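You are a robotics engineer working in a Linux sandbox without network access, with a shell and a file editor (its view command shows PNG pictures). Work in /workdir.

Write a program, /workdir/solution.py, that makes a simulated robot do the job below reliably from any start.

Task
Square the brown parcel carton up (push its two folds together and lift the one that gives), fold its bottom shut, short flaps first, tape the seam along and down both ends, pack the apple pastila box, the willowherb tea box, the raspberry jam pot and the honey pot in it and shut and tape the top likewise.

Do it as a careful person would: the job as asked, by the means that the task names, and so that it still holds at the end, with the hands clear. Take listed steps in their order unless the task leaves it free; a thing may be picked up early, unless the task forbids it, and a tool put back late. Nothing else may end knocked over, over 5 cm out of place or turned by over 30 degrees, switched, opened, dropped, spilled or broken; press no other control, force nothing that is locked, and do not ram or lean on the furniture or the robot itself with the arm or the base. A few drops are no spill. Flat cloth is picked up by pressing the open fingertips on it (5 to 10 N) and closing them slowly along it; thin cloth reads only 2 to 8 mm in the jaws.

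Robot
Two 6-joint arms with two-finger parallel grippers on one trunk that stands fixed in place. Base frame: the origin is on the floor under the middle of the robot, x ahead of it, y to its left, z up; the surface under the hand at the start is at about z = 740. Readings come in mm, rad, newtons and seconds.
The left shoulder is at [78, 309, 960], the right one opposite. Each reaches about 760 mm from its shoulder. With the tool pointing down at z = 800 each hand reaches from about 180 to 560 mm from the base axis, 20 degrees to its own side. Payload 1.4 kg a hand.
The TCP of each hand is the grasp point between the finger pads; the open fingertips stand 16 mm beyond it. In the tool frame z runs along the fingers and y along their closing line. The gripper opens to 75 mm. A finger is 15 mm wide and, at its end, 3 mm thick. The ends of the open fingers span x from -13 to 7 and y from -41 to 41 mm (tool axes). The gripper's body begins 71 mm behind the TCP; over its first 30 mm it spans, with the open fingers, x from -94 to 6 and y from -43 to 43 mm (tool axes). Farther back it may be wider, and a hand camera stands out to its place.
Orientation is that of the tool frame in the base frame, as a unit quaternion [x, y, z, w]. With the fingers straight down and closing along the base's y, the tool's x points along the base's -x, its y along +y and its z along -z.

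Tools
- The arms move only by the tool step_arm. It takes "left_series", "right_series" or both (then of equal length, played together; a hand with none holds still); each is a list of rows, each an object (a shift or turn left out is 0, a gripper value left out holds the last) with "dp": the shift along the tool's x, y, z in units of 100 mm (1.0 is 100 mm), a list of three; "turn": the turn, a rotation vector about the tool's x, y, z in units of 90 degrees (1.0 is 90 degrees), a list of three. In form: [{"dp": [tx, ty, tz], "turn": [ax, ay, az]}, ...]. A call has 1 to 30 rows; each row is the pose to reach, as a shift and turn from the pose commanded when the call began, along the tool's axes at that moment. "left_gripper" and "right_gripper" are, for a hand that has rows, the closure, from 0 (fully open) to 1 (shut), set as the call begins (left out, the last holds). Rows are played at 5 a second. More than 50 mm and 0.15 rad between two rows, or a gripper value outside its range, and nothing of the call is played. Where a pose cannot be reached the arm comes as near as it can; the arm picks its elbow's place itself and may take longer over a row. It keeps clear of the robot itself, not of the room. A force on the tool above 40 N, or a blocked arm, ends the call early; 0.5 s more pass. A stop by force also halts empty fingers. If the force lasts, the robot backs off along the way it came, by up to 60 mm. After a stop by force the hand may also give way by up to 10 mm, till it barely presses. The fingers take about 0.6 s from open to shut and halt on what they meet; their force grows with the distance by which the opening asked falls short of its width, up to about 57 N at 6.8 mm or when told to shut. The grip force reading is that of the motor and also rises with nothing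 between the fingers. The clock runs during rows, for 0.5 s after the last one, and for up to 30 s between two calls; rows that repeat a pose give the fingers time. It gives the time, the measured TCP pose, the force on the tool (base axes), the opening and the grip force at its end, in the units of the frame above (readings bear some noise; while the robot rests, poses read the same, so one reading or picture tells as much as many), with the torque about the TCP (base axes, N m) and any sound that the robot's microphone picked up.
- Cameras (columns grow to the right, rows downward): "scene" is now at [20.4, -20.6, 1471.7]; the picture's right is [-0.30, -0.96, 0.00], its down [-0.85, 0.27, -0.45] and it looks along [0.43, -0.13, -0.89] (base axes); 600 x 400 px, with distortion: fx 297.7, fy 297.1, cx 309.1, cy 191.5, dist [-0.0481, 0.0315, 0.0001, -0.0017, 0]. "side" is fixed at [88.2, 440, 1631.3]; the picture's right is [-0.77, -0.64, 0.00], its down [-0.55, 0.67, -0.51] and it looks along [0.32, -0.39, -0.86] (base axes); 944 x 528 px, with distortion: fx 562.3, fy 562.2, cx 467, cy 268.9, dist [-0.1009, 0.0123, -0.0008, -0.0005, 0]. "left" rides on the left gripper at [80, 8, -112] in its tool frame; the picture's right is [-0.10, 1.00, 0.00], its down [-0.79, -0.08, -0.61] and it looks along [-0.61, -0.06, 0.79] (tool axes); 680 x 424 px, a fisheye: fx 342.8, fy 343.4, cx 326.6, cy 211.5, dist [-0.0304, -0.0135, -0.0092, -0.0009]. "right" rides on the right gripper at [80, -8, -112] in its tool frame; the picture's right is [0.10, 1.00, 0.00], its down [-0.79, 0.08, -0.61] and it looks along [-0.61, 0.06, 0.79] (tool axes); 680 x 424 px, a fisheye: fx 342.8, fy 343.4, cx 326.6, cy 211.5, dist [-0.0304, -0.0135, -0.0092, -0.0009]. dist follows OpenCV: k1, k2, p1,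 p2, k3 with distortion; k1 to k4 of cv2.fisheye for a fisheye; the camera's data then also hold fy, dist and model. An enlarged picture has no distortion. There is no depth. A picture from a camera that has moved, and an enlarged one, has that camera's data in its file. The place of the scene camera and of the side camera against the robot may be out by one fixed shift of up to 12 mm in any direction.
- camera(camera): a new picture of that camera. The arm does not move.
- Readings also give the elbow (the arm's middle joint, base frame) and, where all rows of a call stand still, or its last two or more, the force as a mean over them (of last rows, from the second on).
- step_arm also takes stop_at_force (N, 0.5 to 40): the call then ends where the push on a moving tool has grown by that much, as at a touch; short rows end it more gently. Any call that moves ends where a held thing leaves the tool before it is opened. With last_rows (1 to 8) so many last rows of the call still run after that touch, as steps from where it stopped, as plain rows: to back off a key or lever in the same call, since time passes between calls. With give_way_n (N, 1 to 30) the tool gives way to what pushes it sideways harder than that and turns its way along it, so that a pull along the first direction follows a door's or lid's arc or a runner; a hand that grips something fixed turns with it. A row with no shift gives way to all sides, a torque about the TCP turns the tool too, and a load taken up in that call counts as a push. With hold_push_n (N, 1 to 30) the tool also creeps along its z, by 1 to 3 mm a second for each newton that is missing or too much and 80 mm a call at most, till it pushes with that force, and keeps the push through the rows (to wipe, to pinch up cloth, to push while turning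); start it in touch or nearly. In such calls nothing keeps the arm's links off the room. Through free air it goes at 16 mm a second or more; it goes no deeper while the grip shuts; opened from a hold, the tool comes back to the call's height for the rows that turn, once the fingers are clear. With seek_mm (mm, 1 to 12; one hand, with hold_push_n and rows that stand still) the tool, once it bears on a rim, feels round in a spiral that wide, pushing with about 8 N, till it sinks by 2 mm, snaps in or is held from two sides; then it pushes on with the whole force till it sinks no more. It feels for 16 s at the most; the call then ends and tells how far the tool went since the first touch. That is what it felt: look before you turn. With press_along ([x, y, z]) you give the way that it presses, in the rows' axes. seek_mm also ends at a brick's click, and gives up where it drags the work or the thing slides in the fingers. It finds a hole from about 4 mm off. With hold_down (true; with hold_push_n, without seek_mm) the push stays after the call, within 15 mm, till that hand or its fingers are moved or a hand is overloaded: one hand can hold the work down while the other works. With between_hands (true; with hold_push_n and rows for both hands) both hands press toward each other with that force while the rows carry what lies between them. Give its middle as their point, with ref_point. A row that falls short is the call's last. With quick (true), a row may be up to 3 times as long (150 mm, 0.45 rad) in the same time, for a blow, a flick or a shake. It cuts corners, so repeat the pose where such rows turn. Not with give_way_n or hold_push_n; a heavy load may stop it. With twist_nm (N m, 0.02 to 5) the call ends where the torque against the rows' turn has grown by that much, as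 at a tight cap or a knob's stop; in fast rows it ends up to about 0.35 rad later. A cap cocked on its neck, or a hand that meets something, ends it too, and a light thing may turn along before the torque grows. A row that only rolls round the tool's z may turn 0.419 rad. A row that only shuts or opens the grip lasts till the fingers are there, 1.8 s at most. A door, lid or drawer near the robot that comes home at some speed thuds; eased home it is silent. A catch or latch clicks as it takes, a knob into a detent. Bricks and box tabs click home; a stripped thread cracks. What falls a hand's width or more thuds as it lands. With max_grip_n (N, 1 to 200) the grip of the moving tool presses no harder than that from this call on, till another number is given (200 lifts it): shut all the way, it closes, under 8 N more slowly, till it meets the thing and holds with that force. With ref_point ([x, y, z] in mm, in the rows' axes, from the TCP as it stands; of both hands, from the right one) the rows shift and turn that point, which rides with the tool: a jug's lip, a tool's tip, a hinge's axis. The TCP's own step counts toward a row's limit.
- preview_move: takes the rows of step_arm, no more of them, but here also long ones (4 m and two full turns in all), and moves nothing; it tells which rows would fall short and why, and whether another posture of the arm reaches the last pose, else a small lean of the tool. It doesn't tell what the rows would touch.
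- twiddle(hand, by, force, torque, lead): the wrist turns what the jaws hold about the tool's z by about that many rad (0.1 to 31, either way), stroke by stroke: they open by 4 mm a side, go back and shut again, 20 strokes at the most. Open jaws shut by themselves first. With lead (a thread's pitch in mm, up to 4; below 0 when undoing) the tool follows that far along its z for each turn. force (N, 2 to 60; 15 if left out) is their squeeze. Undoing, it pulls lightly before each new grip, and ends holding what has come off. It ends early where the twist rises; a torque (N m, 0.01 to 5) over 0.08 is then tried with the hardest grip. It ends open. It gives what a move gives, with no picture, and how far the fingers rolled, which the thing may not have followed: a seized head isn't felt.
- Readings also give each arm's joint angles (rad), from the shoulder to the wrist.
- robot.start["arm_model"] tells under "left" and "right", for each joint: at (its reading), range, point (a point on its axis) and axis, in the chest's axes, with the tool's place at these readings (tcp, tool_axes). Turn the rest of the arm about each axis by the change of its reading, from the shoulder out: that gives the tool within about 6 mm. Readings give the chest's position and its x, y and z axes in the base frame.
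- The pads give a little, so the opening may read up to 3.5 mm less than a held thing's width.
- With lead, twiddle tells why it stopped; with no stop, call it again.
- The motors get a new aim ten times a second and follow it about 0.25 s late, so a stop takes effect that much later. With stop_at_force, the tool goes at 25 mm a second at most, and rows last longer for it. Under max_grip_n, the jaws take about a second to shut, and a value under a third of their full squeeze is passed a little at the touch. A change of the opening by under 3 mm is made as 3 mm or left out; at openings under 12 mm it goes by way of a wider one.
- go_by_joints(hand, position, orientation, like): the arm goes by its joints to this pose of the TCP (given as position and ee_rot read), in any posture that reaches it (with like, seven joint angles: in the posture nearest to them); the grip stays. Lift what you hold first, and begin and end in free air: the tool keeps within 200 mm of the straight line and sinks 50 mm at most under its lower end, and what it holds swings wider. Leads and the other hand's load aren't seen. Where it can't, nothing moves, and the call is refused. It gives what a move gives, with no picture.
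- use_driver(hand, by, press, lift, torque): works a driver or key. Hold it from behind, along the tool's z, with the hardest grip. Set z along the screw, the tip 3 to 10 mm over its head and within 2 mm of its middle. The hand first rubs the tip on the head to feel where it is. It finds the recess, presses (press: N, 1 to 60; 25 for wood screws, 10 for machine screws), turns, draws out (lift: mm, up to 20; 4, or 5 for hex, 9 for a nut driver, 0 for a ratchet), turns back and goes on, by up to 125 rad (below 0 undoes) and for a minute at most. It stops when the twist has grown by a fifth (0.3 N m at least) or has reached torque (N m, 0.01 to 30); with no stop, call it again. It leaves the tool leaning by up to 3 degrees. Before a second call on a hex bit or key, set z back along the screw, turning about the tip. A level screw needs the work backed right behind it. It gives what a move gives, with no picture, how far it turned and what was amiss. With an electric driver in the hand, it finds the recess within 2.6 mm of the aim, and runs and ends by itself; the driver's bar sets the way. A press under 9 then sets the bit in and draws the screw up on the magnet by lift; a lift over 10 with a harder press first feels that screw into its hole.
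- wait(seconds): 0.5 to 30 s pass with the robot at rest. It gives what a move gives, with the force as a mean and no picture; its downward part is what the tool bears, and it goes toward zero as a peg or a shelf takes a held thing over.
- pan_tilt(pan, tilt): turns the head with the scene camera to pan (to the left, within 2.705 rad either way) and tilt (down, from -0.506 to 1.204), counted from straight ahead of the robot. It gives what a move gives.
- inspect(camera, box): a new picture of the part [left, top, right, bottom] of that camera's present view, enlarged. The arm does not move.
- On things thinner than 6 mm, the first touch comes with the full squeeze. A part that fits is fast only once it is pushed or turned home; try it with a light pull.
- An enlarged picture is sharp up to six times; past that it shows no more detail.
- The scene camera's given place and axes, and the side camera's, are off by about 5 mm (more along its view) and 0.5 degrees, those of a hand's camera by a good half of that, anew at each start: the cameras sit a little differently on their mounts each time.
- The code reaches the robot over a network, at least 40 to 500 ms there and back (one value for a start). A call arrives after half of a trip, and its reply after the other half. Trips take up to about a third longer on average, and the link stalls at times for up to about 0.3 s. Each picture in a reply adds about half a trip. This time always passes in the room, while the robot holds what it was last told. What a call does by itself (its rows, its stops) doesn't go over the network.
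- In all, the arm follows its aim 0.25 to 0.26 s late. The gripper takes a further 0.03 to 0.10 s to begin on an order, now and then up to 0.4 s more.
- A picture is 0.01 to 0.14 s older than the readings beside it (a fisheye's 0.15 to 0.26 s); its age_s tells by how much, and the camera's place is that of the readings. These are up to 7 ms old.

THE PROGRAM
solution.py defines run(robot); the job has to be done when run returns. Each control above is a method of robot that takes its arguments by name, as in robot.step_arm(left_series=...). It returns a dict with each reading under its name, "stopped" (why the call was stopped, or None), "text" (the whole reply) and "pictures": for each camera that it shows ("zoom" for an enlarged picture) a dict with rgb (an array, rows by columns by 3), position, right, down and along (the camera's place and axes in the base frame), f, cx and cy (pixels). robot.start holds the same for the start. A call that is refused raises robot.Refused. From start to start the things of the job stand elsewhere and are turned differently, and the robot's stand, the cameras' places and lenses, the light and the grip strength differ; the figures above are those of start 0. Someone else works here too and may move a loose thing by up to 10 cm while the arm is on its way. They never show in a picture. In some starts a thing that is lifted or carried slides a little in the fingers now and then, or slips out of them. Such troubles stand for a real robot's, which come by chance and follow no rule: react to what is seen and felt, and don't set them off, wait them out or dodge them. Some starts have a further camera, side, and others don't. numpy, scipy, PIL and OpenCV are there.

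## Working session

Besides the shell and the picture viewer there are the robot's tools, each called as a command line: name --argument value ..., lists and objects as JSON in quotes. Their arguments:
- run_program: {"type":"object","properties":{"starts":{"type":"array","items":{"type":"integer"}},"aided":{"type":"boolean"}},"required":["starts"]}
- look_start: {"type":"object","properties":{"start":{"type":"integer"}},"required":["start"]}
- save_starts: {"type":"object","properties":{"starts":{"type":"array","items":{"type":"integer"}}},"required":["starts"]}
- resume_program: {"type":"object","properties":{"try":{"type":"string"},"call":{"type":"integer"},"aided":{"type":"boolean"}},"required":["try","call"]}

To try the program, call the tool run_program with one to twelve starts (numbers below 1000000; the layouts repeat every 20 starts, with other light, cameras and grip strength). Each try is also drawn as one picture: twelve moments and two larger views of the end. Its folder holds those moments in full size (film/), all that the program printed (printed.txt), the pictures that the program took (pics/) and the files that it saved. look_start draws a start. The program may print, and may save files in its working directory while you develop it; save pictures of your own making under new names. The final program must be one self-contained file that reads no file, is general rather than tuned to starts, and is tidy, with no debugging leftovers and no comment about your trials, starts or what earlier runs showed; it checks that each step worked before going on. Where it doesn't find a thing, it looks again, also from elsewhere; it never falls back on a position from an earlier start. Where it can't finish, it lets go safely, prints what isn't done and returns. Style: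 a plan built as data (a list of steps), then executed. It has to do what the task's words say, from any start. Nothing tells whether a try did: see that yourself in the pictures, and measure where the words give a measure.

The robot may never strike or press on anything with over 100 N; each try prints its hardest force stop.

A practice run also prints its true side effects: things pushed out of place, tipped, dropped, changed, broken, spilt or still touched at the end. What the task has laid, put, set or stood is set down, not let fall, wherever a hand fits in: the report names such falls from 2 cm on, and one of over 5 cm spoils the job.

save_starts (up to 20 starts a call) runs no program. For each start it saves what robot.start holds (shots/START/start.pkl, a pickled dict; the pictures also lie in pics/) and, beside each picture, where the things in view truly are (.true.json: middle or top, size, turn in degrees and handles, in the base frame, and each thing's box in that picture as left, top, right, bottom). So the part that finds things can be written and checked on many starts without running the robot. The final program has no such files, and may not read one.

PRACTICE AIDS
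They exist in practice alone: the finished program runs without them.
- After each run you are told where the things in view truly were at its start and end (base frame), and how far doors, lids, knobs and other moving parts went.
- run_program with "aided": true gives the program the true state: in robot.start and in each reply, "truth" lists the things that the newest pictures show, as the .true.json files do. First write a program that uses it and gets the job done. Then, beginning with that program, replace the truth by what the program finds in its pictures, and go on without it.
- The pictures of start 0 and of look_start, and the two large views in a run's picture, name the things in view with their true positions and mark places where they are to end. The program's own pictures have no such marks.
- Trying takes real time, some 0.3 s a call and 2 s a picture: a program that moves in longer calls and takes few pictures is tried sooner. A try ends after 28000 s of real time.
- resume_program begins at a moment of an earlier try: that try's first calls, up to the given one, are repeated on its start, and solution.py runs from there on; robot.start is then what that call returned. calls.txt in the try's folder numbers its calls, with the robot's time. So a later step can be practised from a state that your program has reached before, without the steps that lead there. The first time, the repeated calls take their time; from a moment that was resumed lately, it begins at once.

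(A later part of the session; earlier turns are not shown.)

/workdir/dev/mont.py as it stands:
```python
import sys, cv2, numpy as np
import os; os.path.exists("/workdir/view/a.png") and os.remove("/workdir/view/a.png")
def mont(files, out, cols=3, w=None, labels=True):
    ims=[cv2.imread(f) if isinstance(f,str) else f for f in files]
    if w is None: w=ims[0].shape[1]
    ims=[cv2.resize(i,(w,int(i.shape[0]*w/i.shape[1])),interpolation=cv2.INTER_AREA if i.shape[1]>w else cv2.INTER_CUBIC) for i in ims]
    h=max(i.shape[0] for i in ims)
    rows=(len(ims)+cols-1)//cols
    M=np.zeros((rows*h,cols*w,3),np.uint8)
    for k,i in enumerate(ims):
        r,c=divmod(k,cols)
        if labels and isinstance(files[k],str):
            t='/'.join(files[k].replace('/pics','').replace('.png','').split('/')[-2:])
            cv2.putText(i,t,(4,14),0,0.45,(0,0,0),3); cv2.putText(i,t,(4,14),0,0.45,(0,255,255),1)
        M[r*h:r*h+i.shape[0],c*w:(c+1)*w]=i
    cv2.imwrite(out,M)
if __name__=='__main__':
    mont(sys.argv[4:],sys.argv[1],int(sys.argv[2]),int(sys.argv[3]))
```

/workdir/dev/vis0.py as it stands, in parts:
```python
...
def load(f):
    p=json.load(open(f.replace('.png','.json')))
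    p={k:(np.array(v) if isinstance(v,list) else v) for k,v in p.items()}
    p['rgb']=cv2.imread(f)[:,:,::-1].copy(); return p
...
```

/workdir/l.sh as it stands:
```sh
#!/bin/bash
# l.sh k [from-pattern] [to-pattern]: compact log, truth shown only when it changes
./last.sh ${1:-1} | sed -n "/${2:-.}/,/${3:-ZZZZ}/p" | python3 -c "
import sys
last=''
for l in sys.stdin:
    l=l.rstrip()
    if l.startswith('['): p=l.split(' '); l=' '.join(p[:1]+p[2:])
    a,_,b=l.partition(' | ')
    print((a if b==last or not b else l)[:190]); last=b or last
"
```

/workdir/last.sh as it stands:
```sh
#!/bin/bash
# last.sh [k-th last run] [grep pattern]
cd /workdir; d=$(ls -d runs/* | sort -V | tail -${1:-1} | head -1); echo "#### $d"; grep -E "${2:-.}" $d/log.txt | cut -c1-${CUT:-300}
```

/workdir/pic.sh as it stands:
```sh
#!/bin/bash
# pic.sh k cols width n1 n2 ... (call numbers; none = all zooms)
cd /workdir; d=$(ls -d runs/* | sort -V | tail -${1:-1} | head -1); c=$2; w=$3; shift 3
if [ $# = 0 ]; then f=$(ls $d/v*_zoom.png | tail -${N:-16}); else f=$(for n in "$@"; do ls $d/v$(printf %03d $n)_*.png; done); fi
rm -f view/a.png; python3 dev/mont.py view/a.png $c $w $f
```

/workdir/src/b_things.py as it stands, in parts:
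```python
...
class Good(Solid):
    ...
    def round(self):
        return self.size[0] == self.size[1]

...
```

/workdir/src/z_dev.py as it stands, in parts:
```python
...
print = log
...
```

View /workdir/runs/071_start2/film.png

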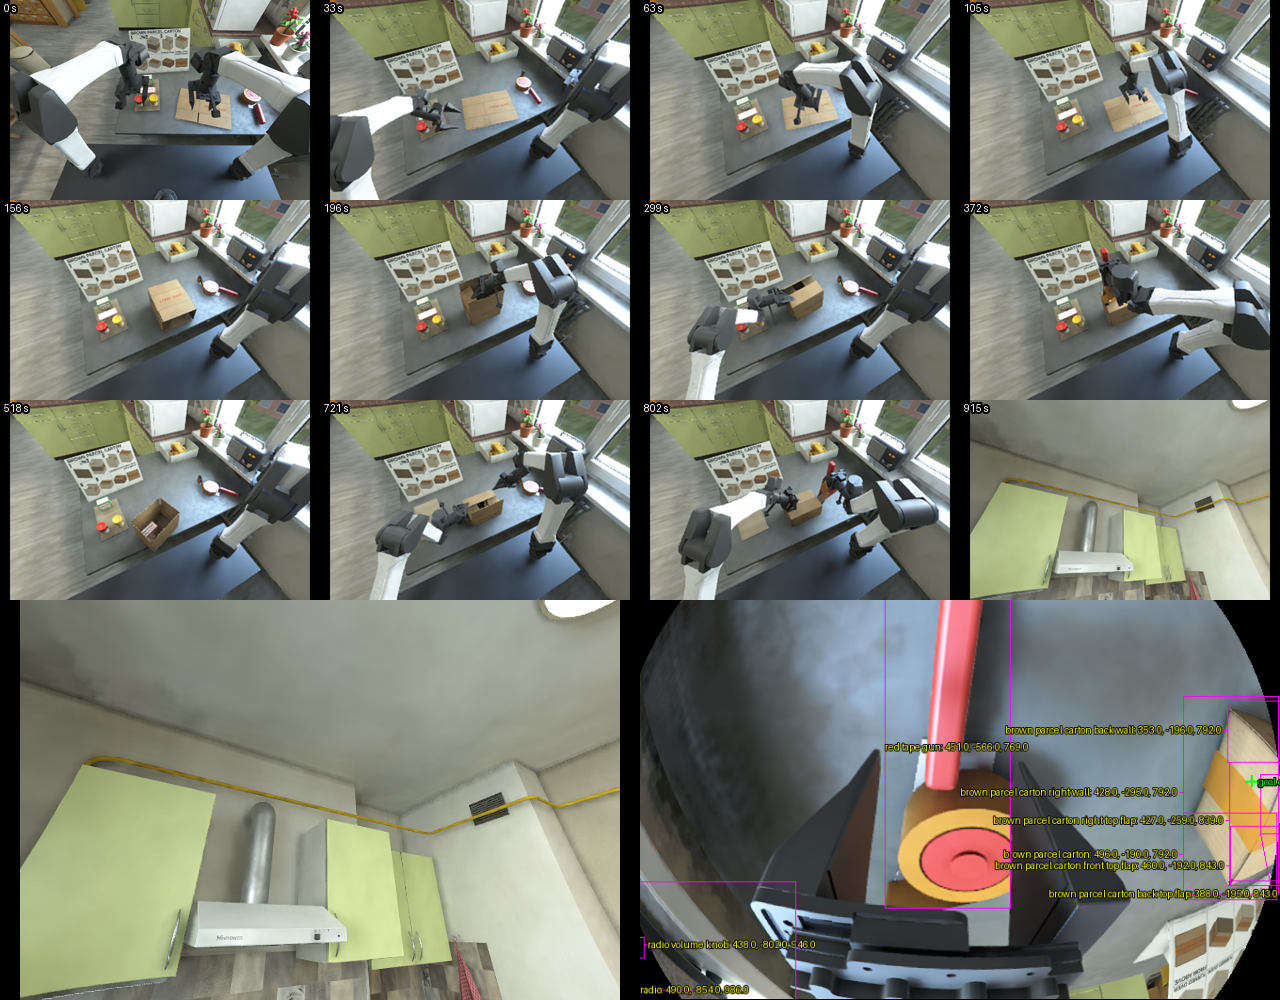

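```bash
cd /workdir && ./l.sh 3 "=== 26" | cut -c1-170
```

```text
=== 26 @287 set the carton straight t=616 cpu=13
[288] L(258,18,925) e(1,1,1) F(1,-2,0) o0 R(369,-245,923) e(-3,4,-1) F(0,0,1) o0 | c(383,-87,792) y23 t90
[289] see carton (315,-116,23) err(-2,-2,0) k89 f(1,0,1,1) 1.0/0.95
[290] L(266,-4,829) e(-1,1,1) F(0,-1,1) o0 R(358,-221,828) e(-4,6,0) F(0,-1,2) o0
[291] R(358,-224,825) e(-5,3,-3) F(-2,2,0) o0
[292] L(273,-17,828) e(0,3,0) F(-1,2,0) o0 R(357,-215,827) e(1,-2,-1) F(2,-3,-1) o0
[293] L(274,-19,830) e(1,1,2) F(-5,12,3) o0 R(354,-212,828) e(-2,0,0) F(6,-12,0) o0 | c(382,-87,792) y23 t90
[294] L(396,-100,831) e(-29,-10,0) F(-7,14,2) o0 R(435,-304,828) e(10,-4,-3) F(2,-12,0) o0 | c(488,-187,792) y10 t90
[295] L(425,-93,831) e(0,-3,0) F(-2,12,1) o0 R(429,-302,829) e(4,-2,-2) F(4,-12,0) o0 | c(501,-196,792) y1 t90
[296] L(446,-58,827) e(21,7,-1) F(1,-2,-1) o0 R(418,-320,831) e(-7,5,3) F(1,0,0) o0 | c(498,-200,792) y-7 t90
[297] L(448,-31,972) e(23,9,2) F(1,0,-2) o0 R(416,-346,971) e(-9,4,1) F(-1,1,-2) o0
[298] see carton (426,-193,-6) err(-1,-1,1) k89 f(1,0,1,1) 1.0/0.96
[299] L(440,-49,926) e(0,0,2) F(-2,0,0) o0 R(411,-332,923) e(0,6,-1) F(3,-1,0) o0
[300] see carton (426,-193,-6) err(-1,-1,1) k89 f(0,0,1,1) 1.0/0.98
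[301] L(438,-73,830) e(-1,0,2) F(0,0,0) o0 R(410,-306,829) e(-3,7,1) F(0,-1,1) o0
[302] R(409,-308,824) e(-4,6,-4) F(-2,1,1) o0
[303] L(436,-87,830) e(-1,2,2) F(-2,4,0) o0 R(413,-300,826) e(-2,-2,-2) F(1,-3,0) o0
[304] L(434,-90,832) e(-3,-1,4) F(-1,13,0) o0 R(412,-296,826) e(-3,1,-2) F(0,-13,0) o0 | c(498,-200,792) y-6 t90
[305] L(435,-90,834) e(10,0,3) F(4,11,-1) o0 R(413,-296,826) e(-12,4,-5) F(-4,-11,0) o0 | c(498,-200,792) y-7 t90
[306] L(428,-92,833) e(3,-2,2) F(4,10,0) o0 R(422,-299,827) e(-3,1,-4) F(-3,-10,0) o0 | c(500,-197,792) y-2 t90
[307] L(416,-65,825) e(-9,0,-3) F(1,-2,-1) o0 R(436,-328,832) e(11,-3,4) F(-1,1,-1) o0 | c(495,-191,792) y1 t90
[308] L(414,-40,966) e(-11,0,-4) F(0,0,-2) o0 R(434,-356,973) e(9,-6,3) F(0,1,-2) o0
[309] see carton (422,-194,2) err(-1,-2,1) k89 f(0,0,1,1) 1.0/0.99
=== 27 @309 fold the left top flap t=646 cpu=14
[310] L(282,483,965) e(0,1,0) F(1,1,0) o0
[311] R(404,-88,939) e(-5,5,0) F(-1,-1,0) o50
[312] see carton (422,-194,2) err(-1,-1,1) k89 f(0,0,1,1) 0.4/1.00
[313] R(403,-86,892) e(-5,6,3) F(-2,-1,1) o50
[314] R(408,-92,889) e(0,1,0) F(1,0,0) o50
[315] R(408,-94,889) e(0,-2,0) F(-2,-2,1) o3 | c(495,-190,792) y2 t90
[316] R(408,-137,863) e(-2,-2,-2) F(-2,-3,8) o3 | c(495,-190,792) y2 t90 lt62
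[317] R(409,-140,856) e(-1,6,8) F(-2,6,12) o14 | c(495,-190,792) y2 t90 lt63
[318] R(409,-153,821) e(-2,3,7) F(0,-1,7) o40 | c(495,-190,792) y2 t90 lt105
[319] R(411,-146,952) e(1,-1,-2) F(1,-1,-1) o40 | c(495,-190,792) y2 t90 lt56
[320] see carton (422,-193,2) err(-1,-1,0) k89 f(56,0,0,0) 0.7/1.00
=== 28 @320 fold the right top flap t=667 cpu=14
[321] L(419,-43,894) e(2,0,1) F(0,0,0) o59 R(425,-330,957) e(-1,5,-1) F(0,0,-1) o0
[322] L(416,-69,827) e(-2,1,1) F(-1,1,1) o59 R(423,-311,902) e(-2,7,-1) F(0,0,1) o0
[323] R(423,-314,901) e(-2,4,-2) F(-1,2,0) o0
[324] L(419,-87,827) e(1,1,1) F(-2,8,1) o59 R(422,-288,904) e(-2,2,2) F(1,-5,0) o0 | c(495,-191,792) y2 t90 lt56 rt14
[325] L(419,-87,827) e(1,1,1) F(-1,7,0) o59 R(421,-267,890) e(-2,1,-3) F(1,-5,1) o0 | c(495,-191,792) y2 t90 lt56 rt36
[326] L(420,-86,827) e(1,2,1) F(0,3,0) o59 R(420,-248,867) e(-2,-1,-4) F(-1,-2,5) o0 | c(495,-191,792) y2 t90 lt56 rt66
[327] L(420,-86,826) e(2,3,0) F(-1,2,1) o59 R(420,-243,840) e(-2,-3,-3) F(-2,0,3) o0 | c(495,-191,792) y2 t90 lt56 rt99
[328] L(416,-28,892) e(0,0,-1) F(0,-1,-2) o59 R(413,-224,915) e(2,0,2) F(0,0,-1) o0 | c(495,-191,792) y2 t90 lt56 rt49
[329] see carton (422,-195,2) err(-1,-1,0) k89 f(56,55,1,0) 0.8/1.00
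[330] R(408,-133,908) e(0,1,2) F(2,1,-1) o0
[331] R(412,-135,850) e(4,3,5) F(0,0,6) o0 | c(495,-191,792) y2 t90 lt87 rt92
=== 29 @331 fold the far top flap t=687 cpu=14
[332] L(489,-28,908) e(1,0,4) F(0,-1,1) o54
[333] L(489,-68,897) e(0,-1,2) F(-4,1,0) o54
[334] L(492,-122,892) e(0,0,2) F(-3,2,1) o54
[335] L(492,-123,893) e(1,0,3) F(-1,2,0) o3
[336] L(466,-123,883) e(1,0,2) F(4,-1,4) o3 | c(494,-191,792) y2 t90 ft34 lt87 rt93
[337] R(412,-256,950) e(0,-1,2) F(-1,1,1) o0 | c(494,-191,792) y2 t90 ft34 lt85 rt85
[338] L(447,-125,850) e(-1,-1,-2) F(-1,1,12) o3 | c(494,-190,792) y2 t90 ft78 lt89 rt89
[340] L(461,-123,879) e(2,1,4) F(1,1,0) o3 | c(495,-191,792) y2 t90 ft47 lt86 rt86
[341] L(461,-123,877) e(2,1,1) F(0,0,-1) o22 | c(495,-191,792) y2 t90 ft43 lt86 rt86
[342] L(449,-54,882) e(-2,0,-2) F(1,-1,-1) o22
[343] R(193,-570,969) e(2,3,-5) F(1,1,-1) o0
[344] see carton (421,-194,2) err(-2,-1,0) k89 f(83,86,43,0) 1.0/0.99
=== 30 @344 fold the near top flap t=729 cpu=14
[345] L(343,-31,904) e(-1,0,-1) F(1,-1,-1) o52
[346] L(346,-71,896) e(1,0,1) F(-1,2,0) o52
[347] L(348,-127,891) e(0,0,2) F(-2,1,1) o52
[348] L(348,-127,890) e(0,-1,1) F(0,1,2) o3 | c(495,-191,792) y2 t90 ft42 lt86 rt86
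[349] L(372,-125,882) e(-1,0,0) F(-1,1,6) o3 | c(495,-191,792) y2 t90 bt33 ft42 lt86 rt86
[350] L(390,-126,855) e(-1,-1,3) F(0,1,13) o3 | c(495,-191,792) y2 t90 bt77 ft42 lt89 rt89
[352] L(378,-126,878) e(-2,-1,2) F(1,-1,2) o3 | c(496,-189,792) y3 t90 bt46 ft42 lt86 rt86
[353] L(377,-126,874) e(-2,0,-2) F(0,0,-1) o22 | c(496,-189,792) y3 t90 bt43 ft42 lt86 rt86
[354] L(381,-55,882) e(-2,0,-2) F(2,-3,-3) o22
[355] see carton (422,-193,3) err(-2,-1,0) k89 f(83,86,42,43) 1.0/0.99
=== 31 @355 set the carton straight t=766 cpu=15
=== 32 @355 take the tape gun t=766 cpu=15
[356] L(282,481,965) e(0,0,0) F(0,0,-1) o22 | c(496,-189,792) y3 t90 bt43 rt86
[357] see tape gun (419,-619,39) err(3,-4,1) 1.0/0.73 1.0/0.73
[358] R(397,-655,845) e(2,6,-3) F(-3,5,-1) o62 | c(496,-189,792) y3 t90 rt86
[359] see tape gun (419,-619,40) err(3,-4,2) 0.8/0.66 1.0/0.48
[360] R(398,-656,773) e(2,6,-5) F(0,0,2) o62
[361] R(396,-656,774) e(1,6,-4) F(0,2,-1) o62
[362] R(398,-657,748) e(2,5,0) F(-2,3,2) o62
[363] R(399,-658,747) e(3,4,-1) F(-2,2,1) o22
[364] R(396,-659,856) e(0,3,-12) F(2,-2,-5) o22
=== 33 @364 tape the top seam t=783 cpu=15
[365] L(420,-125,936) e(1,-1,3) F(-4,3,0) o75 R(457,-483,1051) e(0,3,-4) F(2,-2,-4) o22 | c(496,-189,792) y3 t90 bt43 ft42 lt86 rt86
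[366] see carton (422,-193,3) err(-2,-1,0) k89 f(83,86,43,43) 0.8/0.98
[367] L(421,-140,918) e(1,-1,5) F(-2,2,0) o75
[368] L(421,-141,918) e(1,-2,5) F(0,0,1) o75
[369] L(421,-141,888) e(1,-2,10) F(-1,0,3) o75 | c(496,-189,792) y3 t90 bt50 ft48 lt87 rt87
[370] L(421,-142,887) e(1,-3,9) F(-3,2,3) o50 | c(496,-189,792) y3 t90 bt59 ft57 lt88 rt88
[371] L(416,-138,848) e(-4,0,0) F(0,0,20) o50 | c(496,-189,792) y3 t90
[372] see carton (423,-193,3) err(-1,-1,0) k89 f(90,90,90,90) 0.7/1.00
[373] R(450,-356,976) e(-2,5,-4) F(1,0,-3) o22
[374] R(451,-359,976) e(-2,2,-4) F(0,0,-3) o22
[375] R(451,-340,981) e(-1,1,1) F(1,-6,-6) o22 | c(496,-189,792) y3 t90 heard: rip
[376] R(450,-339,1027) e(-1,-1,1) F(0,-4,-5) o22
[377] R(449,-318,1058) e(-1,-1,5) F(1,0,-4) o22 | c(496,-189,792) y3 t90
[378] R(448,-315,1042) e(-2,0,-6) F(1,1,1) o22 | c(496,-189,792) y3 t90 heard: rip
[379] R(449,-314,1042) e(-1,0,0) F(-2,-1,3) o22 | c(496,-189,792) y3 t90
[380] R(444,-270,1042) e(-3,-3,0) F(0,-2,1) o22 | c(496,-189,792) y3 t90 heard: rip
[381] L(408,37,913) e(-3,1,-5) F(1,0,0) o50 | c(496,-189,792) y3 t90
[382] L(282,481,965) e(-1,-1,1) F(-1,-1,-2) o50
[383] R(438,-132,1043) e(-3,-2,1) F(-1,-3,0) o22 | c(496,-189,792) y3 t90 heard: rip, rip, rip
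[384] R(438,-131,1058) e(-2,-1,8) F(0,-1,-6) o22 | c(496,-189,792) y3 t90
=== 34 @384 tape down its left end t=826 cpu=16
[385] R(421,125,918) e(-6,4,15) F(0,-3,-3) o22
[386] R(421,124,893) e(-6,4,15) F(-1,-2,-3) o22
[387] R(423,122,880) e(-4,3,2) F(-1,-2,-3) o22
[388] L(500,180,1100) e(0,0,0) F(0,1,-1) o0
[389] L(409,-174,920) e(-1,0,2) F(0,1,-1) o0
[390] L(403,-154,851) e(-6,5,2) F(-2,4,18) o0
[391] R(429,98,868) e(2,-11,-10) F(1,4,-4) o22 | c(496,-190,792) y2 t90 heard: rip
[392] R(428,98,873) e(0,0,-5) F(-1,8,-5) o22 | c(496,-190,792) y2 t90
[393] R(429,98,831) e(1,1,1) F(-1,3,-2) o22 | c(496,-190,792) y2 t90 heard: rip, snap, rip
[394] R(428,106,830) e(0,0,1) F(0,-2,-3) o22 | c(496,-190,792) y2 t90
[395] L(499,179,1100) e(-1,-1,0) F(0,-1,-1) o0
[396] L(283,482,965) e(1,0,1) F(-2,-2,-1) o0
[397] R(437,-44,1083) e(2,1,-2) F(1,3,-4) o22 | c(496,-190,792) y2 t90 heard: snap
[398] R(455,-380,1097) e(2,-5,-8) F(-1,0,-4) o22 | c(496,-190,792) y2 t90
=== 35 @398 put the tape gun down t=867 cpu=16
[399] R(459,-483,1090) e(0,2,-5) F(-1,4,-4) o22
[400] R(398,-657,867) e(4,5,-1) F(1,0,-4) o22
[401] R(397,-657,765) e(3,5,-3) F(1,-2,-3) o22
[402] R(399,-657,747) e(4,5,-1) F(2,-3,3) o22
[403] R(399,-657,748) e(4,5,0) F(0,0,0) o62
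[404] R(397,-656,849) e(3,6,-9) F(0,0,-1) o62
=== 36 @404 look at the top tape t=882 cpu=16
[405] R(192,-571,968) e(1,1,-6) F(1,0,0) o62
[406] see carton (423,-195,3) err(-1,-2,1) k89 f(90,90,90,90) 1.0/0.95
tape (12,12,13,13,13,13,14,14,14,14,14,15,15,16,16,16,16,16,16) (32,34,36,37,39,40,42,42,43,44,45,46,46,47,47,47,47,48,48) (13,14,14,15,15,15,15,16,16,16,17,17,17,17,17,1
[408] L(376,-27,863) e(-3,0,0) F(-1,0,1) o0 R(393,-360,859) e(-3,6,-4) F(0,1,0) o62
tape (28,28,29) (46,46,46) (26,27,27)
tape (16,15,15) (49,49,48) (14,15,15)
=== 37 @410 put the tape gun back t=889 cpu=16
[411] L(282,481,965) e(0,-1,1) F(-1,-1,-1) o0 R(193,-570,971) e(2,2,-4) F(1,0,0) o62
[412] R(371,-678,830) e(3,4,-3) F(3,-2,1) o62
[413] see tape gun (421,-617,42) err(3,-4,4) 0.7/0.57 1.0/0.43
[414] R(377,-676,769) e(4,7,-4) F(0,-1,0) o62 |
[415] R(376,-679,768) e(3,4,-5) F(2,-1,0) o62 |
[416] R(376,-680,747) e(3,4,-1) F(0,-1,0) o62 |
[417] R(376,-680,745) e(2,4,-3) F(-2,2,2) o22 |
[418] R(379,-579,772) e(-2,0,-6) F(4,-4,-6) o22 |
[419] R(378,-578,745) e(-3,1,-1) F(-3,2,3) o22 |
[420] R(378,-578,745) e(-3,1,-1) F(1,-1,0) o62 |
[421] R(380,-579,835) e(-1,0,-3) F(-1,0,-1) o62 |
=== 38 @421 end t=912 cpu=17
```

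```bash
cd /workdir && ./l.sh 2 "=== 18" | cut -c1-150; for k in 1 2 3; do ./last.sh $k "snap" | cut -c1-40,100-220; done
```

```text
=== 18 @226 pick up the apple pastila box t=502 cpu=10
[227] L(280,482,964) e(-2,1,-1) F(0,-2,-1) o30 | c(382,-86,792) y22 t90 bt7
[228] see apple pastila box (501,104,14) err(1,-4,0) 0.9/0.27 0.9/0.82
[229] L(502,103,874) e(0,0,3) F(3,-1,1) o67 | c(382,-86,792) y22 t90
[230] see apple pastila box (501,104,14) err(1,-4,0) 0.7/0.86
[231] L(501,102,810) e(-1,-3,2) F(-3,2,1) o67
[232] L(503,103,808) e(2,-1,0) F(-6,3,0) o67
[233] L(502,104,769) e(1,-1,3) F(0,0,0) o67
[234] L(500,104,760) e(-2,0,-6) F(1,0,2) o44
[235] L(504,104,858) e(1,0,-8) F(2,0,-2) o44
=== 19 @235 pack it t=522 cpu=10
[236] see carton (316,-115,22) err(0,-1,0) k90 f(0,0,0,0) 1.0/0.92
[237] L(364,60,958) e(-1,-4,-3) F(3,-2,0) o44 | c(382,-86,792) y22 t90 bt7
[238] L(322,-86,962) e(0,-1,3) F(-2,5,-3) o44
[239] L(321,-87,953) e(-1,-2,4) F(-3,5,-3) o44
[240] L(323,-85,941) e(0,0,-8) F(1,-2,0) o44
[241] L(334,-66,782) e(0,3,14) F(2,-7,8) o44 | c(383,-81,794) y24 t90 bt7
[242] L(332,-62,781) e(-2,7,12) F(1,-1,4) o55 | c(384,-81,793) y24 t90 bt7
[243] L(323,-85,944) e(0,1,-5) F(3,-5,1) o55 | c(384,-81,792) y24 t90 bt7
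=== 20 @243 pick up the honey pot t=538 cpu=11
[244] L(282,480,963) e(0,-2,-1) F(1,0,0) o55
[245] see honey pot (425,41,-5) err(0,-3,0) 1.0/0.00 0.5/1.00
[246] L(438,33,901) e(12,-8,-1) F(2,-1,2) o74
[247] see honey pot (425,41,-3) err(0,-3,0) 1.0/0.76 1.0/0.76
[248] L(424,40,842) e(0,-1,3) F(-1,2,2) o74
[249] L(423,42,837) e(-1,0,-2) F(0,0,0) o74
[250] L(423,42,796) e(-1,1,-1) F(1,0,1) o74 | c(384,-81,792) y24 t90
[251] L(423,44,792) e(-2,2,-5) F(0,0,2) o50
[252] L(429,38,889) e(4,-3,-8) F(-3,2,-4) o50 | c(384,-81,792) y24 t90 bt7
=== 21 @252 pack it t=558 cpu=11
[253] see carton (319,-112,24) err(0,-2,0) k90 f(0,0,0,0) 1.0/0.95
[254] L(350,72,981) e(-6,0,-9) F(2,-1,-1) o50
[255] L(347,-128,991) e(-1,-1,2) F(-3,4,-5) o50
[256] L(348,-129,970) e(0,-2,-9) F(3,-6,-1) o50
[257] L(347,-128,984) e(-1,-1,5) F(3,-3,-1) o50
[258] L(369,-149,861) e(-4,-2,63) F(2,2,21) o50 | c(384,-81,792) y24 t90 bt12
[259] L(374,-155,866) e(1,-9,67) F(1,4,21) o61 | c(384,-83,792) y24 t90 bt13
[260] L(347,-125,984) e(-1,2,5) F(-2,3,-2) o62 | c(384,-83,792) y24 t90 bt5
=== 22 @260 pick up the raspberry jam pot t=575 cpu=11
[261] L(283,481,964) e(0,-1,0) F(2,1,1) o62
[262] see raspberry jam pot NONE 1.0/0.00 0.0/1.00
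[263] see raspberry jam pot (404,127,2) err(0,-3,0) 1.0/0.00 1.0/0.97
[264] L(404,126,902) e(0,-1,0) F(-3,2,-1) o74
[265] see raspberry jam pot (405,127,1) err(1,-3,0) 0.9/0.91
[266] L(404,124,839) e(-1,-3,0) F(-1,-1,1) o74
[267] L(404,127,837) e(-1,0,-2) F(1,-1,0) o74
[268] L(404,128,798) e(0,1,1) F(-2,-1,0) o74
[269] L(404,129,795) e(-1,2,-2) F(0,-1,0) o50 | c(384,-83,792) y24 t90
[270] L(405,130,889) e(0,3,-8) F(-1,0,-4) o50 | c(384,-83,792) y24 t90 bt5
=== 23 @270 pack it t=596 cpu=12
[271] see carton (319,-114,24) err(1,-2,0) k90 f(1,0,0,1) 1.0/0.95
[272] L(352,73,984) e(-5,2,-7) F(3,-4,-1) o50
[273] L(308,-145,986) e(0,0,-3) F(3,-3,-2) o50
[274] L(305,-145,972) e(-3,0,-7) F(1,0,-2) o50
[275] L(307,-145,977) e(-1,-1,-1) F(0,0,-3) o50
[276] L(312,-178,810) e(3,0,11) F(1,0,2) o50
[277] L(314,-182,809) e(5,-4,10) F(0,2,1) o62
[278] L(312,-144,982) e(3,0,3) F(1,0,-1) o62
=== 24 @278 pick up the willowherb tea box t=612 cpu=12
[279] L(282,482,964) e(-1,1,0) F(-1,-1,0) o62
[280] see willowherb tea box (583,124,13) err(1,-4,-1) 1.0/0.17 0.4/1.00
[281] L(586,120,902) e(-3,-2,2) F(-5,2,-1) o67 | c(384,-83,792) y24 t90
[282] see willowherb tea box (583,124,14) err(1,-4,0) 0.7/1.00
[283] L(583,120,840) e(-5,-3,3) F(-6,3,-1) o67
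[284] L(584,122,838) e(-4,0,1) F(-4,1,0) o67
[285] L(586,122,834) e(-2,-1,39) F(-6,2,12) o67
[286] L(593,119,826) e(5,-3,32) F(-2,0,8) o0
[287] L(584,126,888) e(-5,4,-7) F(3,-2,-1) o0
TROUBLE the willowherb tea box is not in the hand
#### runs/071_start5
[184] tape_left_end:1157 R(445,-50,1153): snap
#### runs/071_start4
[189] tape_left_end:1157 R(440,-49,1151): snap
#### runs/071_start2
[185] tape_left_end:1157 R(445,-45,1151)ap
[393] roll:1306 R(429,98,831) e(1,1,1) Fp
[397] tape_left_end:1157 R(437,-44,1083)ap
```

```bash
cd /workdir && ./l.sh 1 "=== 18" | cut -c1-150 | head -150
```

```text
=== 18 @222 pick up the apple pastila box t=478 cpu=10
[223] L(281,480,962) e(-1,-1,-2) F(-1,-2,0) o30 | c(384,-85,792) y22 t90 bt6
[224] see apple pastila box (531,115,-18) err(2,-5,-1) 0.9/0.04 0.5/0.89
[225] L(531,115,873) e(-2,0,2) F(-5,3,0) o67 | c(384,-85,792) y22 t90
[226] see apple pastila box (531,115,-18) err(2,-5,-1) 0.6/0.92
[227] L(532,113,810) e(0,-2,2) F(-5,2,0) o67
[228] L(531,112,769) e(0,-3,3) F(2,0,0) o67
[229] L(532,112,768) e(1,-3,2) F(1,-1,1) o44
[230] L(528,114,855) e(-5,-1,-11) F(-3,2,-2) o44
=== 19 @230 pack it t=497 cpu=11
[231] see carton (318,-113,22) err(0,-1,0) k90 f(0,0,0,0) 1.0/0.90
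[232] L(364,64,956) e(-1,0,-6) F(3,-2,0) o44 | c(384,-85,792) y22 t90 bt6
[233] L(324,-84,958) e(-1,-1,-1) F(-1,2,-2) o44
[234] L(324,-84,949) e(-1,0,0) F(-2,4,-3) o44
[235] L(335,-68,783) e(-1,0,14) F(-2,2,5) o44 | c(384,-85,793) y22 t90 bt6
[236] L(334,-67,784) e(-2,1,16) F(0,1,0) o55 | c(384,-85,792) y22 t90 bt6
[237] L(324,-83,948) e(-1,0,-1) F(3,-6,1) o55
=== 20 @237 pick up the honey pot t=512 cpu=11
[238] L(282,482,966) e(0,1,1) F(1,1,1) o55
[239] see honey pot NONE 1.0/0.00 0.9/0.46
[240] see honey pot (432,99,5) err(0,-5,0) 1.0/0.14 1.0/0.66
[241] L(433,98,904) e(1,-1,2) F(-5,3,-1) o74
[242] see honey pot NONE 1.0/0.45 1.0/0.45
[243] see honey pot (432,99,4) err(0,-5,0) 1.0/0.73 1.0/0.09
[244] L(432,97,840) e(0,-2,1) F(1,-1,2) o74
[245] L(431,98,797) e(-1,-2,0) F(0,0,0) o74
[246] L(431,99,795) e(-1,0,-2) F(0,-1,2) o51
[247] L(431,100,885) e(-1,1,-12) F(-1,1,-3) o51
=== 21 @247 pack it t=530 cpu=12
[248] see carton (318,-113,22) err(0,-1,0) k90 f(1,0,0,1) 1.0/0.94
[249] L(355,73,983) e(-1,2,-8) F(0,1,-2) o51
[250] L(344,-128,988) e(-2,0,-2) F(-3,6,-5) o51
[251] L(345,-130,977) e(-1,-1,-2) F(3,-4,-1) o51
[252] L(345,-129,974) e(-1,-1,-5) F(2,-3,-1) o51
[253] L(369,-147,802) e(-1,2,3) F(-2,3,2) o51
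[254] L(368,-148,803) e(-2,2,4) F(0,-2,0) o62
[255] L(347,-126,976) e(1,2,-3) F(-1,4,-3) o62
=== 22 @255 pick up the raspberry jam pot t=548 cpu=12
[256] L(283,483,962) e(1,2,-2) F(2,2,2) o62
[257] see raspberry jam pot (459,184,-6) err(1,-4,0) 1.0/0.00 0.4/0.74
[258] L(456,182,903) e(-3,-2,1) F(-7,1,-2) o74 | c(384,-85,792) y22 t90
[259] see raspberry jam pot (458,183,-6) err(0,-5,0) 1.0/0.62 1.0/0.11
[260] L(457,181,838) e(-1,-2,-1) F(0,0,1) o74
[261] L(456,183,836) e(-2,0,-3) F(-1,0,1) o74
[262] L(459,182,798) e(1,-1,1) F(-2,0,1) o74
[263] L(458,185,793) e(-1,2,-4) F(-1,0,0) o51
[264] L(458,185,886) e(0,2,-11) F(0,0,-3) o51
=== 23 @264 pack it t=567 cpu=12
[265] see carton (318,-113,22) err(1,-1,0) k90 f(1,0,0,1) 1.0/0.97
[266] L(355,73,983) e(-2,2,-8) F(2,-2,-1) o51 | c(384,-85,792) y22 t90 bt6
[267] L(306,-142,989) e(0,0,0) F(0,1,-3) o51
[268] L(306,-144,971) e(-1,-1,-8) F(3,-2,0) o51
[269] L(306,-143,976) e(0,-1,-2) F(2,-4,-2) o51
[270] L(306,-173,803) e(0,3,4) F(2,-3,4) o51
[271] L(307,-172,803) e(1,3,4) F(0,0,-1) o62
[272] L(307,-141,980) e(1,1,1) F(-1,0,-2) o62
=== 24 @272 pick up the willowherb tea box t=584 cpu=13
[273] L(283,481,963) e(1,0,-1) F(1,0,0) o62
[274] see willowherb tea box NONE 0.9/0.00 0.1/0.00
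[275] see willowherb tea box (612,89,-17) err(3,-6,0) 1.0/0.00 1.0/1.00
[276] L(618,85,902) e(0,-1,1) F(-5,2,-2) o67 | c(384,-85,792) y22 t90
[277] see willowherb tea box (612,89,-17) err(3,-6,0) 0.7/0.76 0.1/0.00
[278] L(618,85,836) e(0,-2,-1) F(-5,3,-1) o67
[279] L(618,85,836) e(1,-2,-1) F(0,0,0) o67
[280] L(618,85,799) e(1,-2,4) F(-6,3,0) o67
[281] L(619,84,800) e(2,-3,5) F(1,-1,3) o52
[282] L(615,86,886) e(-3,0,-10) F(-1,0,-1) o48
=== 25 @282 pack it t=604 cpu=13
[283] see carton (318,-113,22) err(0,-1,0) k89 f(1,0,0,1) 1.0/0.96
[284] L(356,71,984) e(-1,1,-4) F(2,-2,1) o48 | c(384,-85,792) y22 t90 bt6
[285] L(288,-79,985) e(1,0,-1) F(-4,5,-4) o48
[286] L(288,-81,975) e(0,-1,-2) F(-1,2,0) o48
[287] L(273,-78,808) e(-1,-1,11) F(3,-1,8) o48 | c(384,-85,792) y22 t90 bt5
[288] L(273,-77,809) e(-1,0,12) F(1,0,1) o55 | c(384,-85,792) y22 t90 bt4
[289] L(289,-80,973) e(1,1,-3) F(3,-3,1) o55 | c(384,-84,792) y22 t90 bt4
=== 26 @289 set the carton straight t=620 cpu=14
[290] L(262,21,924) e(-2,-1,0) F(1,-2,0) o1 R(371,-249,924) e(-1,-1,0) F(0,-1,0) o0
[291] see carton (318,-113,22) err(0,-2,0) k89 f(1,0,0,1) 1.0/0.96
[292] L(270,-1,827) e(-2,0,-1) F(0,0,2) o1 R(362,-225,828) e(-1,0,0) F(0,0,1) o0
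[293] L(275,-10,825) e(-3,6,-3) F(-2,3,-1) o0 R(355,-214,826) e(-2,-4,-2) F(2,-3,0) o0 | c(385,-86,792) y22 t90 bt4
[294] L(275,-13,827) e(-3,2,-1) F(-6,15,2) o0 R(351,-212,826) e(-6,-1,-2) F(4,-13,1) o0
[295] L(406,-95,828) e(-19,-5,-3) F(-5,15,3) o0 R(429,-303,826) e(4,-3,-5) F(0,-9,0) o0 | c(493,-190,792) y7 t90 bt4
[296] L(420,-90,828) e(-5,0,-3) F(-1,11,-1) o0 R(423,-300,826) e(-2,0,-5) F(2,-11,0) o0 | c(498,-194,792) y1 t90 bt4
[297] L(438,-59,826) e(13,6,-2) F(1,0,0) o1 R(422,-322,834) e(-3,3,6) F(-1,2,0) o0 | c(497,-197,792) y-3 t90 bt4
[298] L(440,-33,973) e(15,7,3) F(0,0,-1) o1 R(423,-347,974) e(-2,3,4) F(-1,1,-1) o0
[299] see carton (425,-196,-3) err(0,-2,0) k89 f(1,0,0,1) 1.0/1.00
=== 27 @299 fold the left top flap t=637 cpu=14
[300] L(283,481,963) e(1,-1,-1) F(-2,-1,-2) o1
[301] R(419,-94,940) e(-2,0,1) F(-2,-2,-1) o50
[302] see carton (425,-196,-3) err(0,-2,0) k89 f(1,0,0,1) 0.3/1.00
[303] R(419,-94,891) e(-2,-1,2) F(-3,-1,0) o50
[304] R(420,-94,889) e(0,0,0) F(-2,-2,-1) o50
[305] R(420,-95,889) e(0,-1,0) F(-1,-2,1) o2
[306] R(419,-122,895) e(1,14,30) F(-4,5,21) o25 | c(494,-225,792) y-4 t90 bt4 lt3
[307] R(420,-123,894) e(2,25,47) F(-7,9,24) o25
[308] R(423,-108,885) e(6,49,70) F(-4,2,18) o41 | c(494,-225,792) y-4 t90 bt4 lt-16
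[309] R(419,-147,953) e(1,-1,-1) F(1,1,-1) o40 | c(493,-243,792) y-2 t90 bt4
[310] see carton NONE 0.5/0.32 0.4/0.38
[311] see carton (422,-242,-3) err(1,-2,-1) k89 f(56,0,0,0) 0.5/0.99
=== 28 @311 fold the right top flap t=658 cpu=14
[312] L(432,-93,894) e(3,0,1) F(-3,3,0) o60 R(413,-385,958) e(-1,-1,0) F(-2,4,-1) o0
[313] L(427,-118,825) e(-1,2,-1) F(0,0,1) o60 R(414,-368,902) e(-1,-2,-1) F(0,0,0) o0
[314] L(427,-135,826) e(0,3,0) F(-3,8,0) o60 R(417,-346,900) e(1,-7,-2) F(0,-7,-1) o0 | c(493,-245,792) y-3 t90 bt4 rt3
[315] L(429,-132,824) e(2,5,-2) F(0,8,1) o60 R(421,-344,878) e(4,-27,-15) F(0,-11,0) o0 | c(496,-240,792) y-1 t90 bt4 rt3
[316] L(430,-119,812) e(3,18,-14) F(-2,8,0) o60 R(423,-333,848) e(6,-37,-24) F(-1,-10,1) o0 | c(498,-226,792) y0 t90 bt4 rt3
[317] L(430,-119,811) e(3,18,-15) F(0,5,1) o60 R(441,-333,840) e(23,-44,-3) F(-1,-8,6) o0 | c(498,-226,792) y0 t90 bt4
[318] L(431,-70,881) e(1,8,-12) F(-1,2,-1) o60 R(414,-284,911) e(5,-12,-2) F(-2,-4,-1) o0 | c(497,-180,792) y-1 t90 bt4 rt3
[319] see carton (425,-181,-1) err(0,-2,0) k89 f(56,54,0,0) 0.8/0.27 0.8/0.82
[320] R(475,-204,900) e(61,-86,-6) F(3,-23,6) o0 | c(524,-95,792) y9 t90 bt4 lt3 rt3
[321] R(473,-197,898) e(58,-78,-8) F(2,-30,9) o0 | c(524,-89,792) y9 t90 bt4 lt3 rt3
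[322] R(487,-197,850) e(73,-74,5) F(5,-23,12) o0 | c(526,-87,792) y9 t90 bt4 lt3 rt3
=== 29 @322 fold the far top flap t=678 cpu=15
[323] L(525,28,881) e(25,45,-24) F(2,15,0) o53 | c(527,-72,798) y-3 t90 bt4 lt3
[324] L(577,-13,925) e(77,44,30) F(8,6,4) o53 | c(512,-90,816) y-52 t90 bt4
[325] L(571,-24,926) e(71,33,32) F(14,12,6) o52 | c(503,-93,817) y-58 t90 bt4 rt3
[326] L(579,-51,934) e(81,61,44) F(13,22,10) o52 | c(503,-107,820) y-66 t88 bt4 lt3 lw87
[327] L(569,-66,933) e(71,46,44) F(14,17,8) o0 | c(504,-114,821) y-70 t88 bt4 lt3 lw87
[328] L(552,-59,972) e(80,53,91) F(18,22,25) o0 | c(502,-105,826) y-64 t88 bt4 lt3 lw87 rt3
[329] R(325,-148,849) e(-87,92,-99) F(-1,-5,3) o0 | c(449,-135,792) y-56 t90 bt4 lw87 stopped in row 5 (left hand): the force on the tool passed its l
[330] L(564,-61,964) e(110,51,112) F(-6,10,23) o0 | c(455,-141,793) y-60 t90 bt4 lw87
[332] L(543,-62,946) e(78,50,70) F(-1,0,0) o0 | c(455,-134,792) y-56 t90 bt4 lw87
[333] L(542,-63,946) e(76,49,70) F(2,0,-2) o22
[334] L(512,0,937) e(51,42,53) F(3,-2,-1) o22
[335] R(195,-571,951) e(4,2,-23) F(0,1,-2) o0 | c(467,-157,792) y-44 t90 bt4 lw87
[336] see carton NONE 1.0/0.05 1.0/0.26
[337] see carton NONE 1.0/0.14 1.0/0.30
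[338] L(203,474,900) e(-79,-8,-64) F(0,-1,-2) o22 | c(467,-157,792) y-44 t90 rw87
[339] see carton NONE 1.0/0.14 1.0/0.32
   !! reach left (513,-139,1027) q(-44,52,32,55,105,97) -0.00
[340] L(573,-40,1136) e(56,109,121) F(-3,2,-1) o22 | c(467,-157,792) y-44 t90 bt4 lw87
[341] see carton NONE 0.4/0.21 0.6/0.48
[342] L(203,473,903) e(-79,-9,-61) F(1,-1,1) o22 | c(467,-157,792) y-44 t90 rw87
   !! reach right (326,-324,1003) q(-15,14,86,88,68,-26) -0.01
[343] R(343,-293,981) e(15,-2,-9) F(-2,1,0) o0 | c(467,-157,792) y-44 t90 bt4 lw87
[344] see carton (410,-114,-45) err(-2,-4,-1) k89 f(83,86,42,0) 0.8/0.05 0.8/0.67
   !! reach right (326,-324,1003) q(-15,14,86,88,68,-26) -0.01
[345] R(198,-571,951) e(7,2,-23) F(1,-2,0) o0 | c(467,-157,792) y-44 t90 rw87
=== 30 @345 fold the near top flap t=749 cpu=16
   !! reach left (329,414,969) q(26,22,82,87,106,46) -0.00
[346] L(582,207,912) e(198,133,2) F(-4,-2,-1) o52 | c(467,-157,792) y-44 t90 bt4 lw87
[347] L(591,140,893) e(206,65,-17) F(-4,-1,0) o52
   !! reach left (417,69,907) q(-14,78,31,146,148,167) -1.03
[348] L(588,101,898) e(141,76,3) F(-4,0,1) o52
   !! reach left (459,37,897) q(-16,79,30,145,151,166) -1.01
[349] L(587,72,878) e(140,47,-17) F(-4,0,-1) o52
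   !! reach left (449,27,895) q(-18,79,30,144,152,165) -1.00
[350] L(567,19,879) e(158,32,-11) F(-5,0,1) o52
   !! reach left (420,-2,892) q(-22,79,30,141,156,162) -0.94
[351] L(567,17,880) e(158,31,-9) F(-3,1,0) o0
   !! reach left (423,-6,891) q(-22,79,30,142,156,156) -0.95
```

```bash
cd /workdir && ./l.sh 1 "=== 16" "=== 18" | cut -c1-170; ./l.sh 3 "=== 16" "=== 18" | cut -c1-170 | grep -o "^\[[0-9]*\]\||.*" | tr '\n' ' '; echo; ./l.sh 3 "=== 13" "=== 14" | cut -c1-150; ./pic.sh 3 3 440 406 409 410 422 194 196 197
```

```text
=== 16 @197 tip the carton on its side t=433 cpu=10
[198] L(422,-53,990) e(-3,1,-1) F(-3,2,-3) o0 R(432,-344,990) e(1,0,-1) F(-2,0,0) o0 | c(356,-197,861) y1 t90
[199] see carton (428,-199,1) err(1,-4,0) k89 f(90,90,90,90) 1.0/0.86
[200] L(379,-79,851) e(0,0,-1) F(0,0,2) o0 R(386,-319,855) e(1,2,3) F(1,-1,0) o0
[201] R(383,-319,850) e(-2,2,-2) F(0,0,0) o0
[202] L(380,-93,851) e(0,2,-1) F(-2,3,0) o0 R(383,-309,850) e(-1,-4,-2) F(0,-1,-1) o0 | c(359,-202,862) y2 t90
[203] L(380,-94,852) e(0,1,0) F(-1,8,-1) o0 R(382,-307,850) e(-2,-2,-2) F(0,-7,0) o0
[204] L(432,-91,913) e(-4,2,-7) F(-2,7,-1) o0 R(439,-304,919) e(-1,0,-1) F(-2,-4,-1) o0 | c(457,-197,921) y1 t167
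[205] L(401,-118,888) e(0,2,-2) F(2,5,0) o0 R(398,-331,885) e(-3,-1,-5) F(1,-6,-1) o0 | c(420,-226,892) y-2 t172
[206] L(408,-123,868) e(7,-3,15) F(-1,6,3) o0 R(407,-336,859) e(6,-6,6) F(0,-6,3) o0 | c(425,-231,885) y-1 t180
[207] L(409,-93,844) e(-1,2,-9) F(0,0,-1) o0 R(408,-356,851) e(-2,-1,-2) F(-1,1,0) o0 | c(424,-229,885) y-1 t180
[208] L(410,-70,966) e(0,0,-4) F(-1,0,-2) o0 R(410,-383,966) e(0,-3,-4) F(1,1,0) o0
[209] see carton (425,-232,-2) err(1,-3,-1) k90 f(0,0,0,0) 1.0/0.94
=== 17 @209 stand it upright t=451 cpu=10
[210] R(191,-572,974) e(0,1,0) F(1,0,-1) o0 | c(424,-229,885) y-1 t180 bt6
[211] L(280,-216,984) e(0,-1,-1) F(2,0,0) o50
[212] see carton (424,-232,-2) err(0,-3,-1) k90 f(0,0,0,0) 0.5/0.99
[213] L(281,-214,884) e(-2,1,-3) F(-1,2,2) o50
[214] L(283,-215,888) e(1,0,1) F(-2,0,1) o50
[215] L(328,-217,891) e(2,-1,4) F(-1,1,0) o50 | c(425,-229,885) y-2 t180 bt6
[216] L(354,-216,933) e(1,1,-6) F(-1,-1,-1) o22 | c(444,-228,893) y-2 t167 bt6
[217] L(354,-217,936) e(1,0,-4) F(-1,-1,0) o2 | c(445,-228,895) y-2 t164 bt6
[218] L(379,-77,907) e(2,3,-8) F(3,-3,-2) o2 | c(380,-80,803) y22 t91 bt6
[219] L(379,-80,896) e(2,0,2) F(0,1,2) o2 | c(383,-85,793) y22 t90 bt6
[220] L(380,-80,895) e(3,0,1) F(-1,1,1) o30 | c(384,-85,792) y22 t90 bt6
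[221] L(350,49,976) e(3,-1,2) F(1,-2,0) o30
[222] see carton (318,-113,21) err(0,-1,-1) k90 f(0,0,0,0) 1.0/0.92
=== 18 @222 pick up the apple pastila box t=478 cpu=10
[199] | c(354,-192,861) y0 t90 [200] [201] [202] | c(357,-194,862) y0 t90 [203] | c(357,-193,862) y0 t90 [204] | c(455,-191,919) y1 t159 [205] | c(415,-222,893) y-1 t174 [206] | c(419,-228,885) y-1 t180 [207] | c(418,-227,885) y-1 t180 [208] [209] [210] [211] [212] [213] [214] [215] [216] | c(439,-225,893) y-1 t167 [217] | c(441,-226,896) y-1 t163 [218] | c(379,-81,801) y23 t92 [219] | c(383,-88,794) y23 t90 [220] | c(383,-87,792) y22 t90 [221] [222] 
=== 13 @172 tape down its left end t=374 cpu=9
[173] R(440,119,974) e(0,-1,4) F(0,-3,-4) o22 | c(354,-193,861) y1 t90
[174] R(440,118,948) e(0,0,3) F(-1,-1,-3) o22
[175] R(440,117,947) e(0,-1,2) F(1,0,-3) o22
[176] L(500,181,1098) e(0,1,-2) F(-1,0,0) o0
[177] L(412,-175,987) e(-1,-1,2) F(0,-1,0) o0
[178] L(409,-156,920) e(-4,4,4) F(-1,2,16) o0 | c(355,-193,861) y1 t90
[179] R(441,102,937) e(0,-7,-7) F(1,6,-6) o22 | c(355,-194,861) y0 t90 heard: rip
[180] R(440,101,939) e(-1,0,-6) F(1,9,-7) o22 | c(356,-194,861) y0 t90
[181] R(440,101,898) e(-1,1,2) F(-1,3,-4) o22 | c(356,-194,861) y0 t90 heard: rip
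[182] R(440,109,899) e(0,1,2) F(-1,-2,-2) o22 | c(356,-194,861) y0 t90
[183] L(500,179,1096) e(0,-1,-4) F(1,-1,0) o0 | c(354,-192,861) y0 t90
[184] L(282,481,965) e(0,0,0) F(-3,-2,-1) o0
[185] R(445,-45,1151) e(1,2,-1) F(2,3,-2) o22 | c(354,-192,861) y0 t90 heard: snap
[186] R(451,-379,1167) e(1,-2,-5) F(-1,1,-7) o22 | c(354,-192,861) y0 t90
=== 14 @186 put the tape gun down t=414 cpu=9ls: cannot access 'runs/071_start2/v196_*.png': No such file or directory
```

View /workdir/view/a.png

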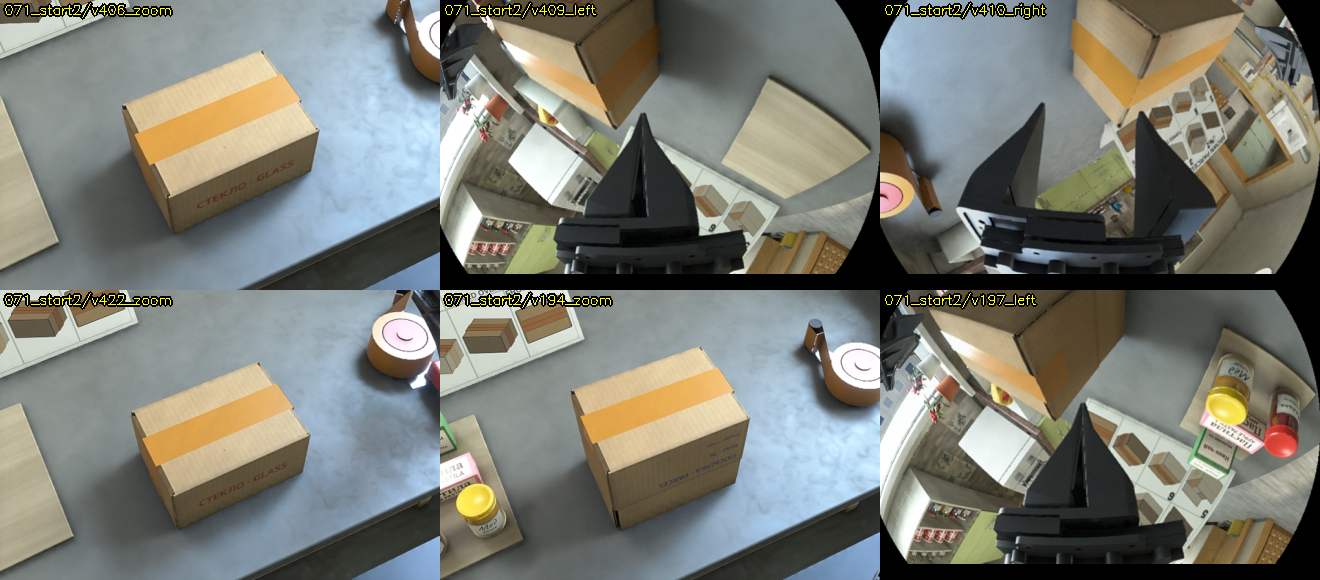

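```bash
cd /workdir && python3 -c "
import cv2,numpy as np
a=cv2.imread('runs/071_start2/v409_left.png')[0:200,120:380]; b=cv2.imread('runs/071_start2/v197_left.png')[0:200,160:420]
c=cv2.imread('runs/071_start2/v422_zoom.png'); print(c.shape); c=c[130:330,130:390]
o=np.hstack([cv2.resize(x,None,fx=2,fy=2,interpolation=cv2.INTER_CUBIC) for x in (a,b,c)]); cv2.imwrite('view/a.png',np.clip(o*1.3,0,255).astype(np.uint8))"; python3 - <<E
import pickle
C=pickle.load(open('/workdir/runs/071_start2/calls.pkl','rb'))
for c in C:
    if c.get('heard'): print(c['n'],c['heard'],round(c['clock'],1))
print([t['name'] for t in C[-1]['truth']])
E
```

```text
(396, 600, 3)
165 rip 353.3
167 rip 357.2
168 rip 359.1
171 rip, rip, rip 372.3
179 rip 392.7
181 rip 395.8
185 snap 411.5
375 rip 802.9
376 rip 804.8
378 rip 808.6
380 rip 811.5
383 rip, rip, rip 825.0
391 rip 845.2
393 rip, snap, rip 848.5
397 snap 864.0
['brown parcel carton', 'apple pastila box', 'brown parcel carton inside', 'willowherb tea box', 'raspberry jam pot', 'honey pot', 'red tape gun', 'radio tuning knob', 'radio volume knob', 'brown parcel carton right wall', 'brown parcel carton right top flap', 'radio', 'brown parcel carton right bottom flap', 'brown parcel carton back top flap', 'brown parcel carton back wall', 'brown parcel carton front top flap']
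```

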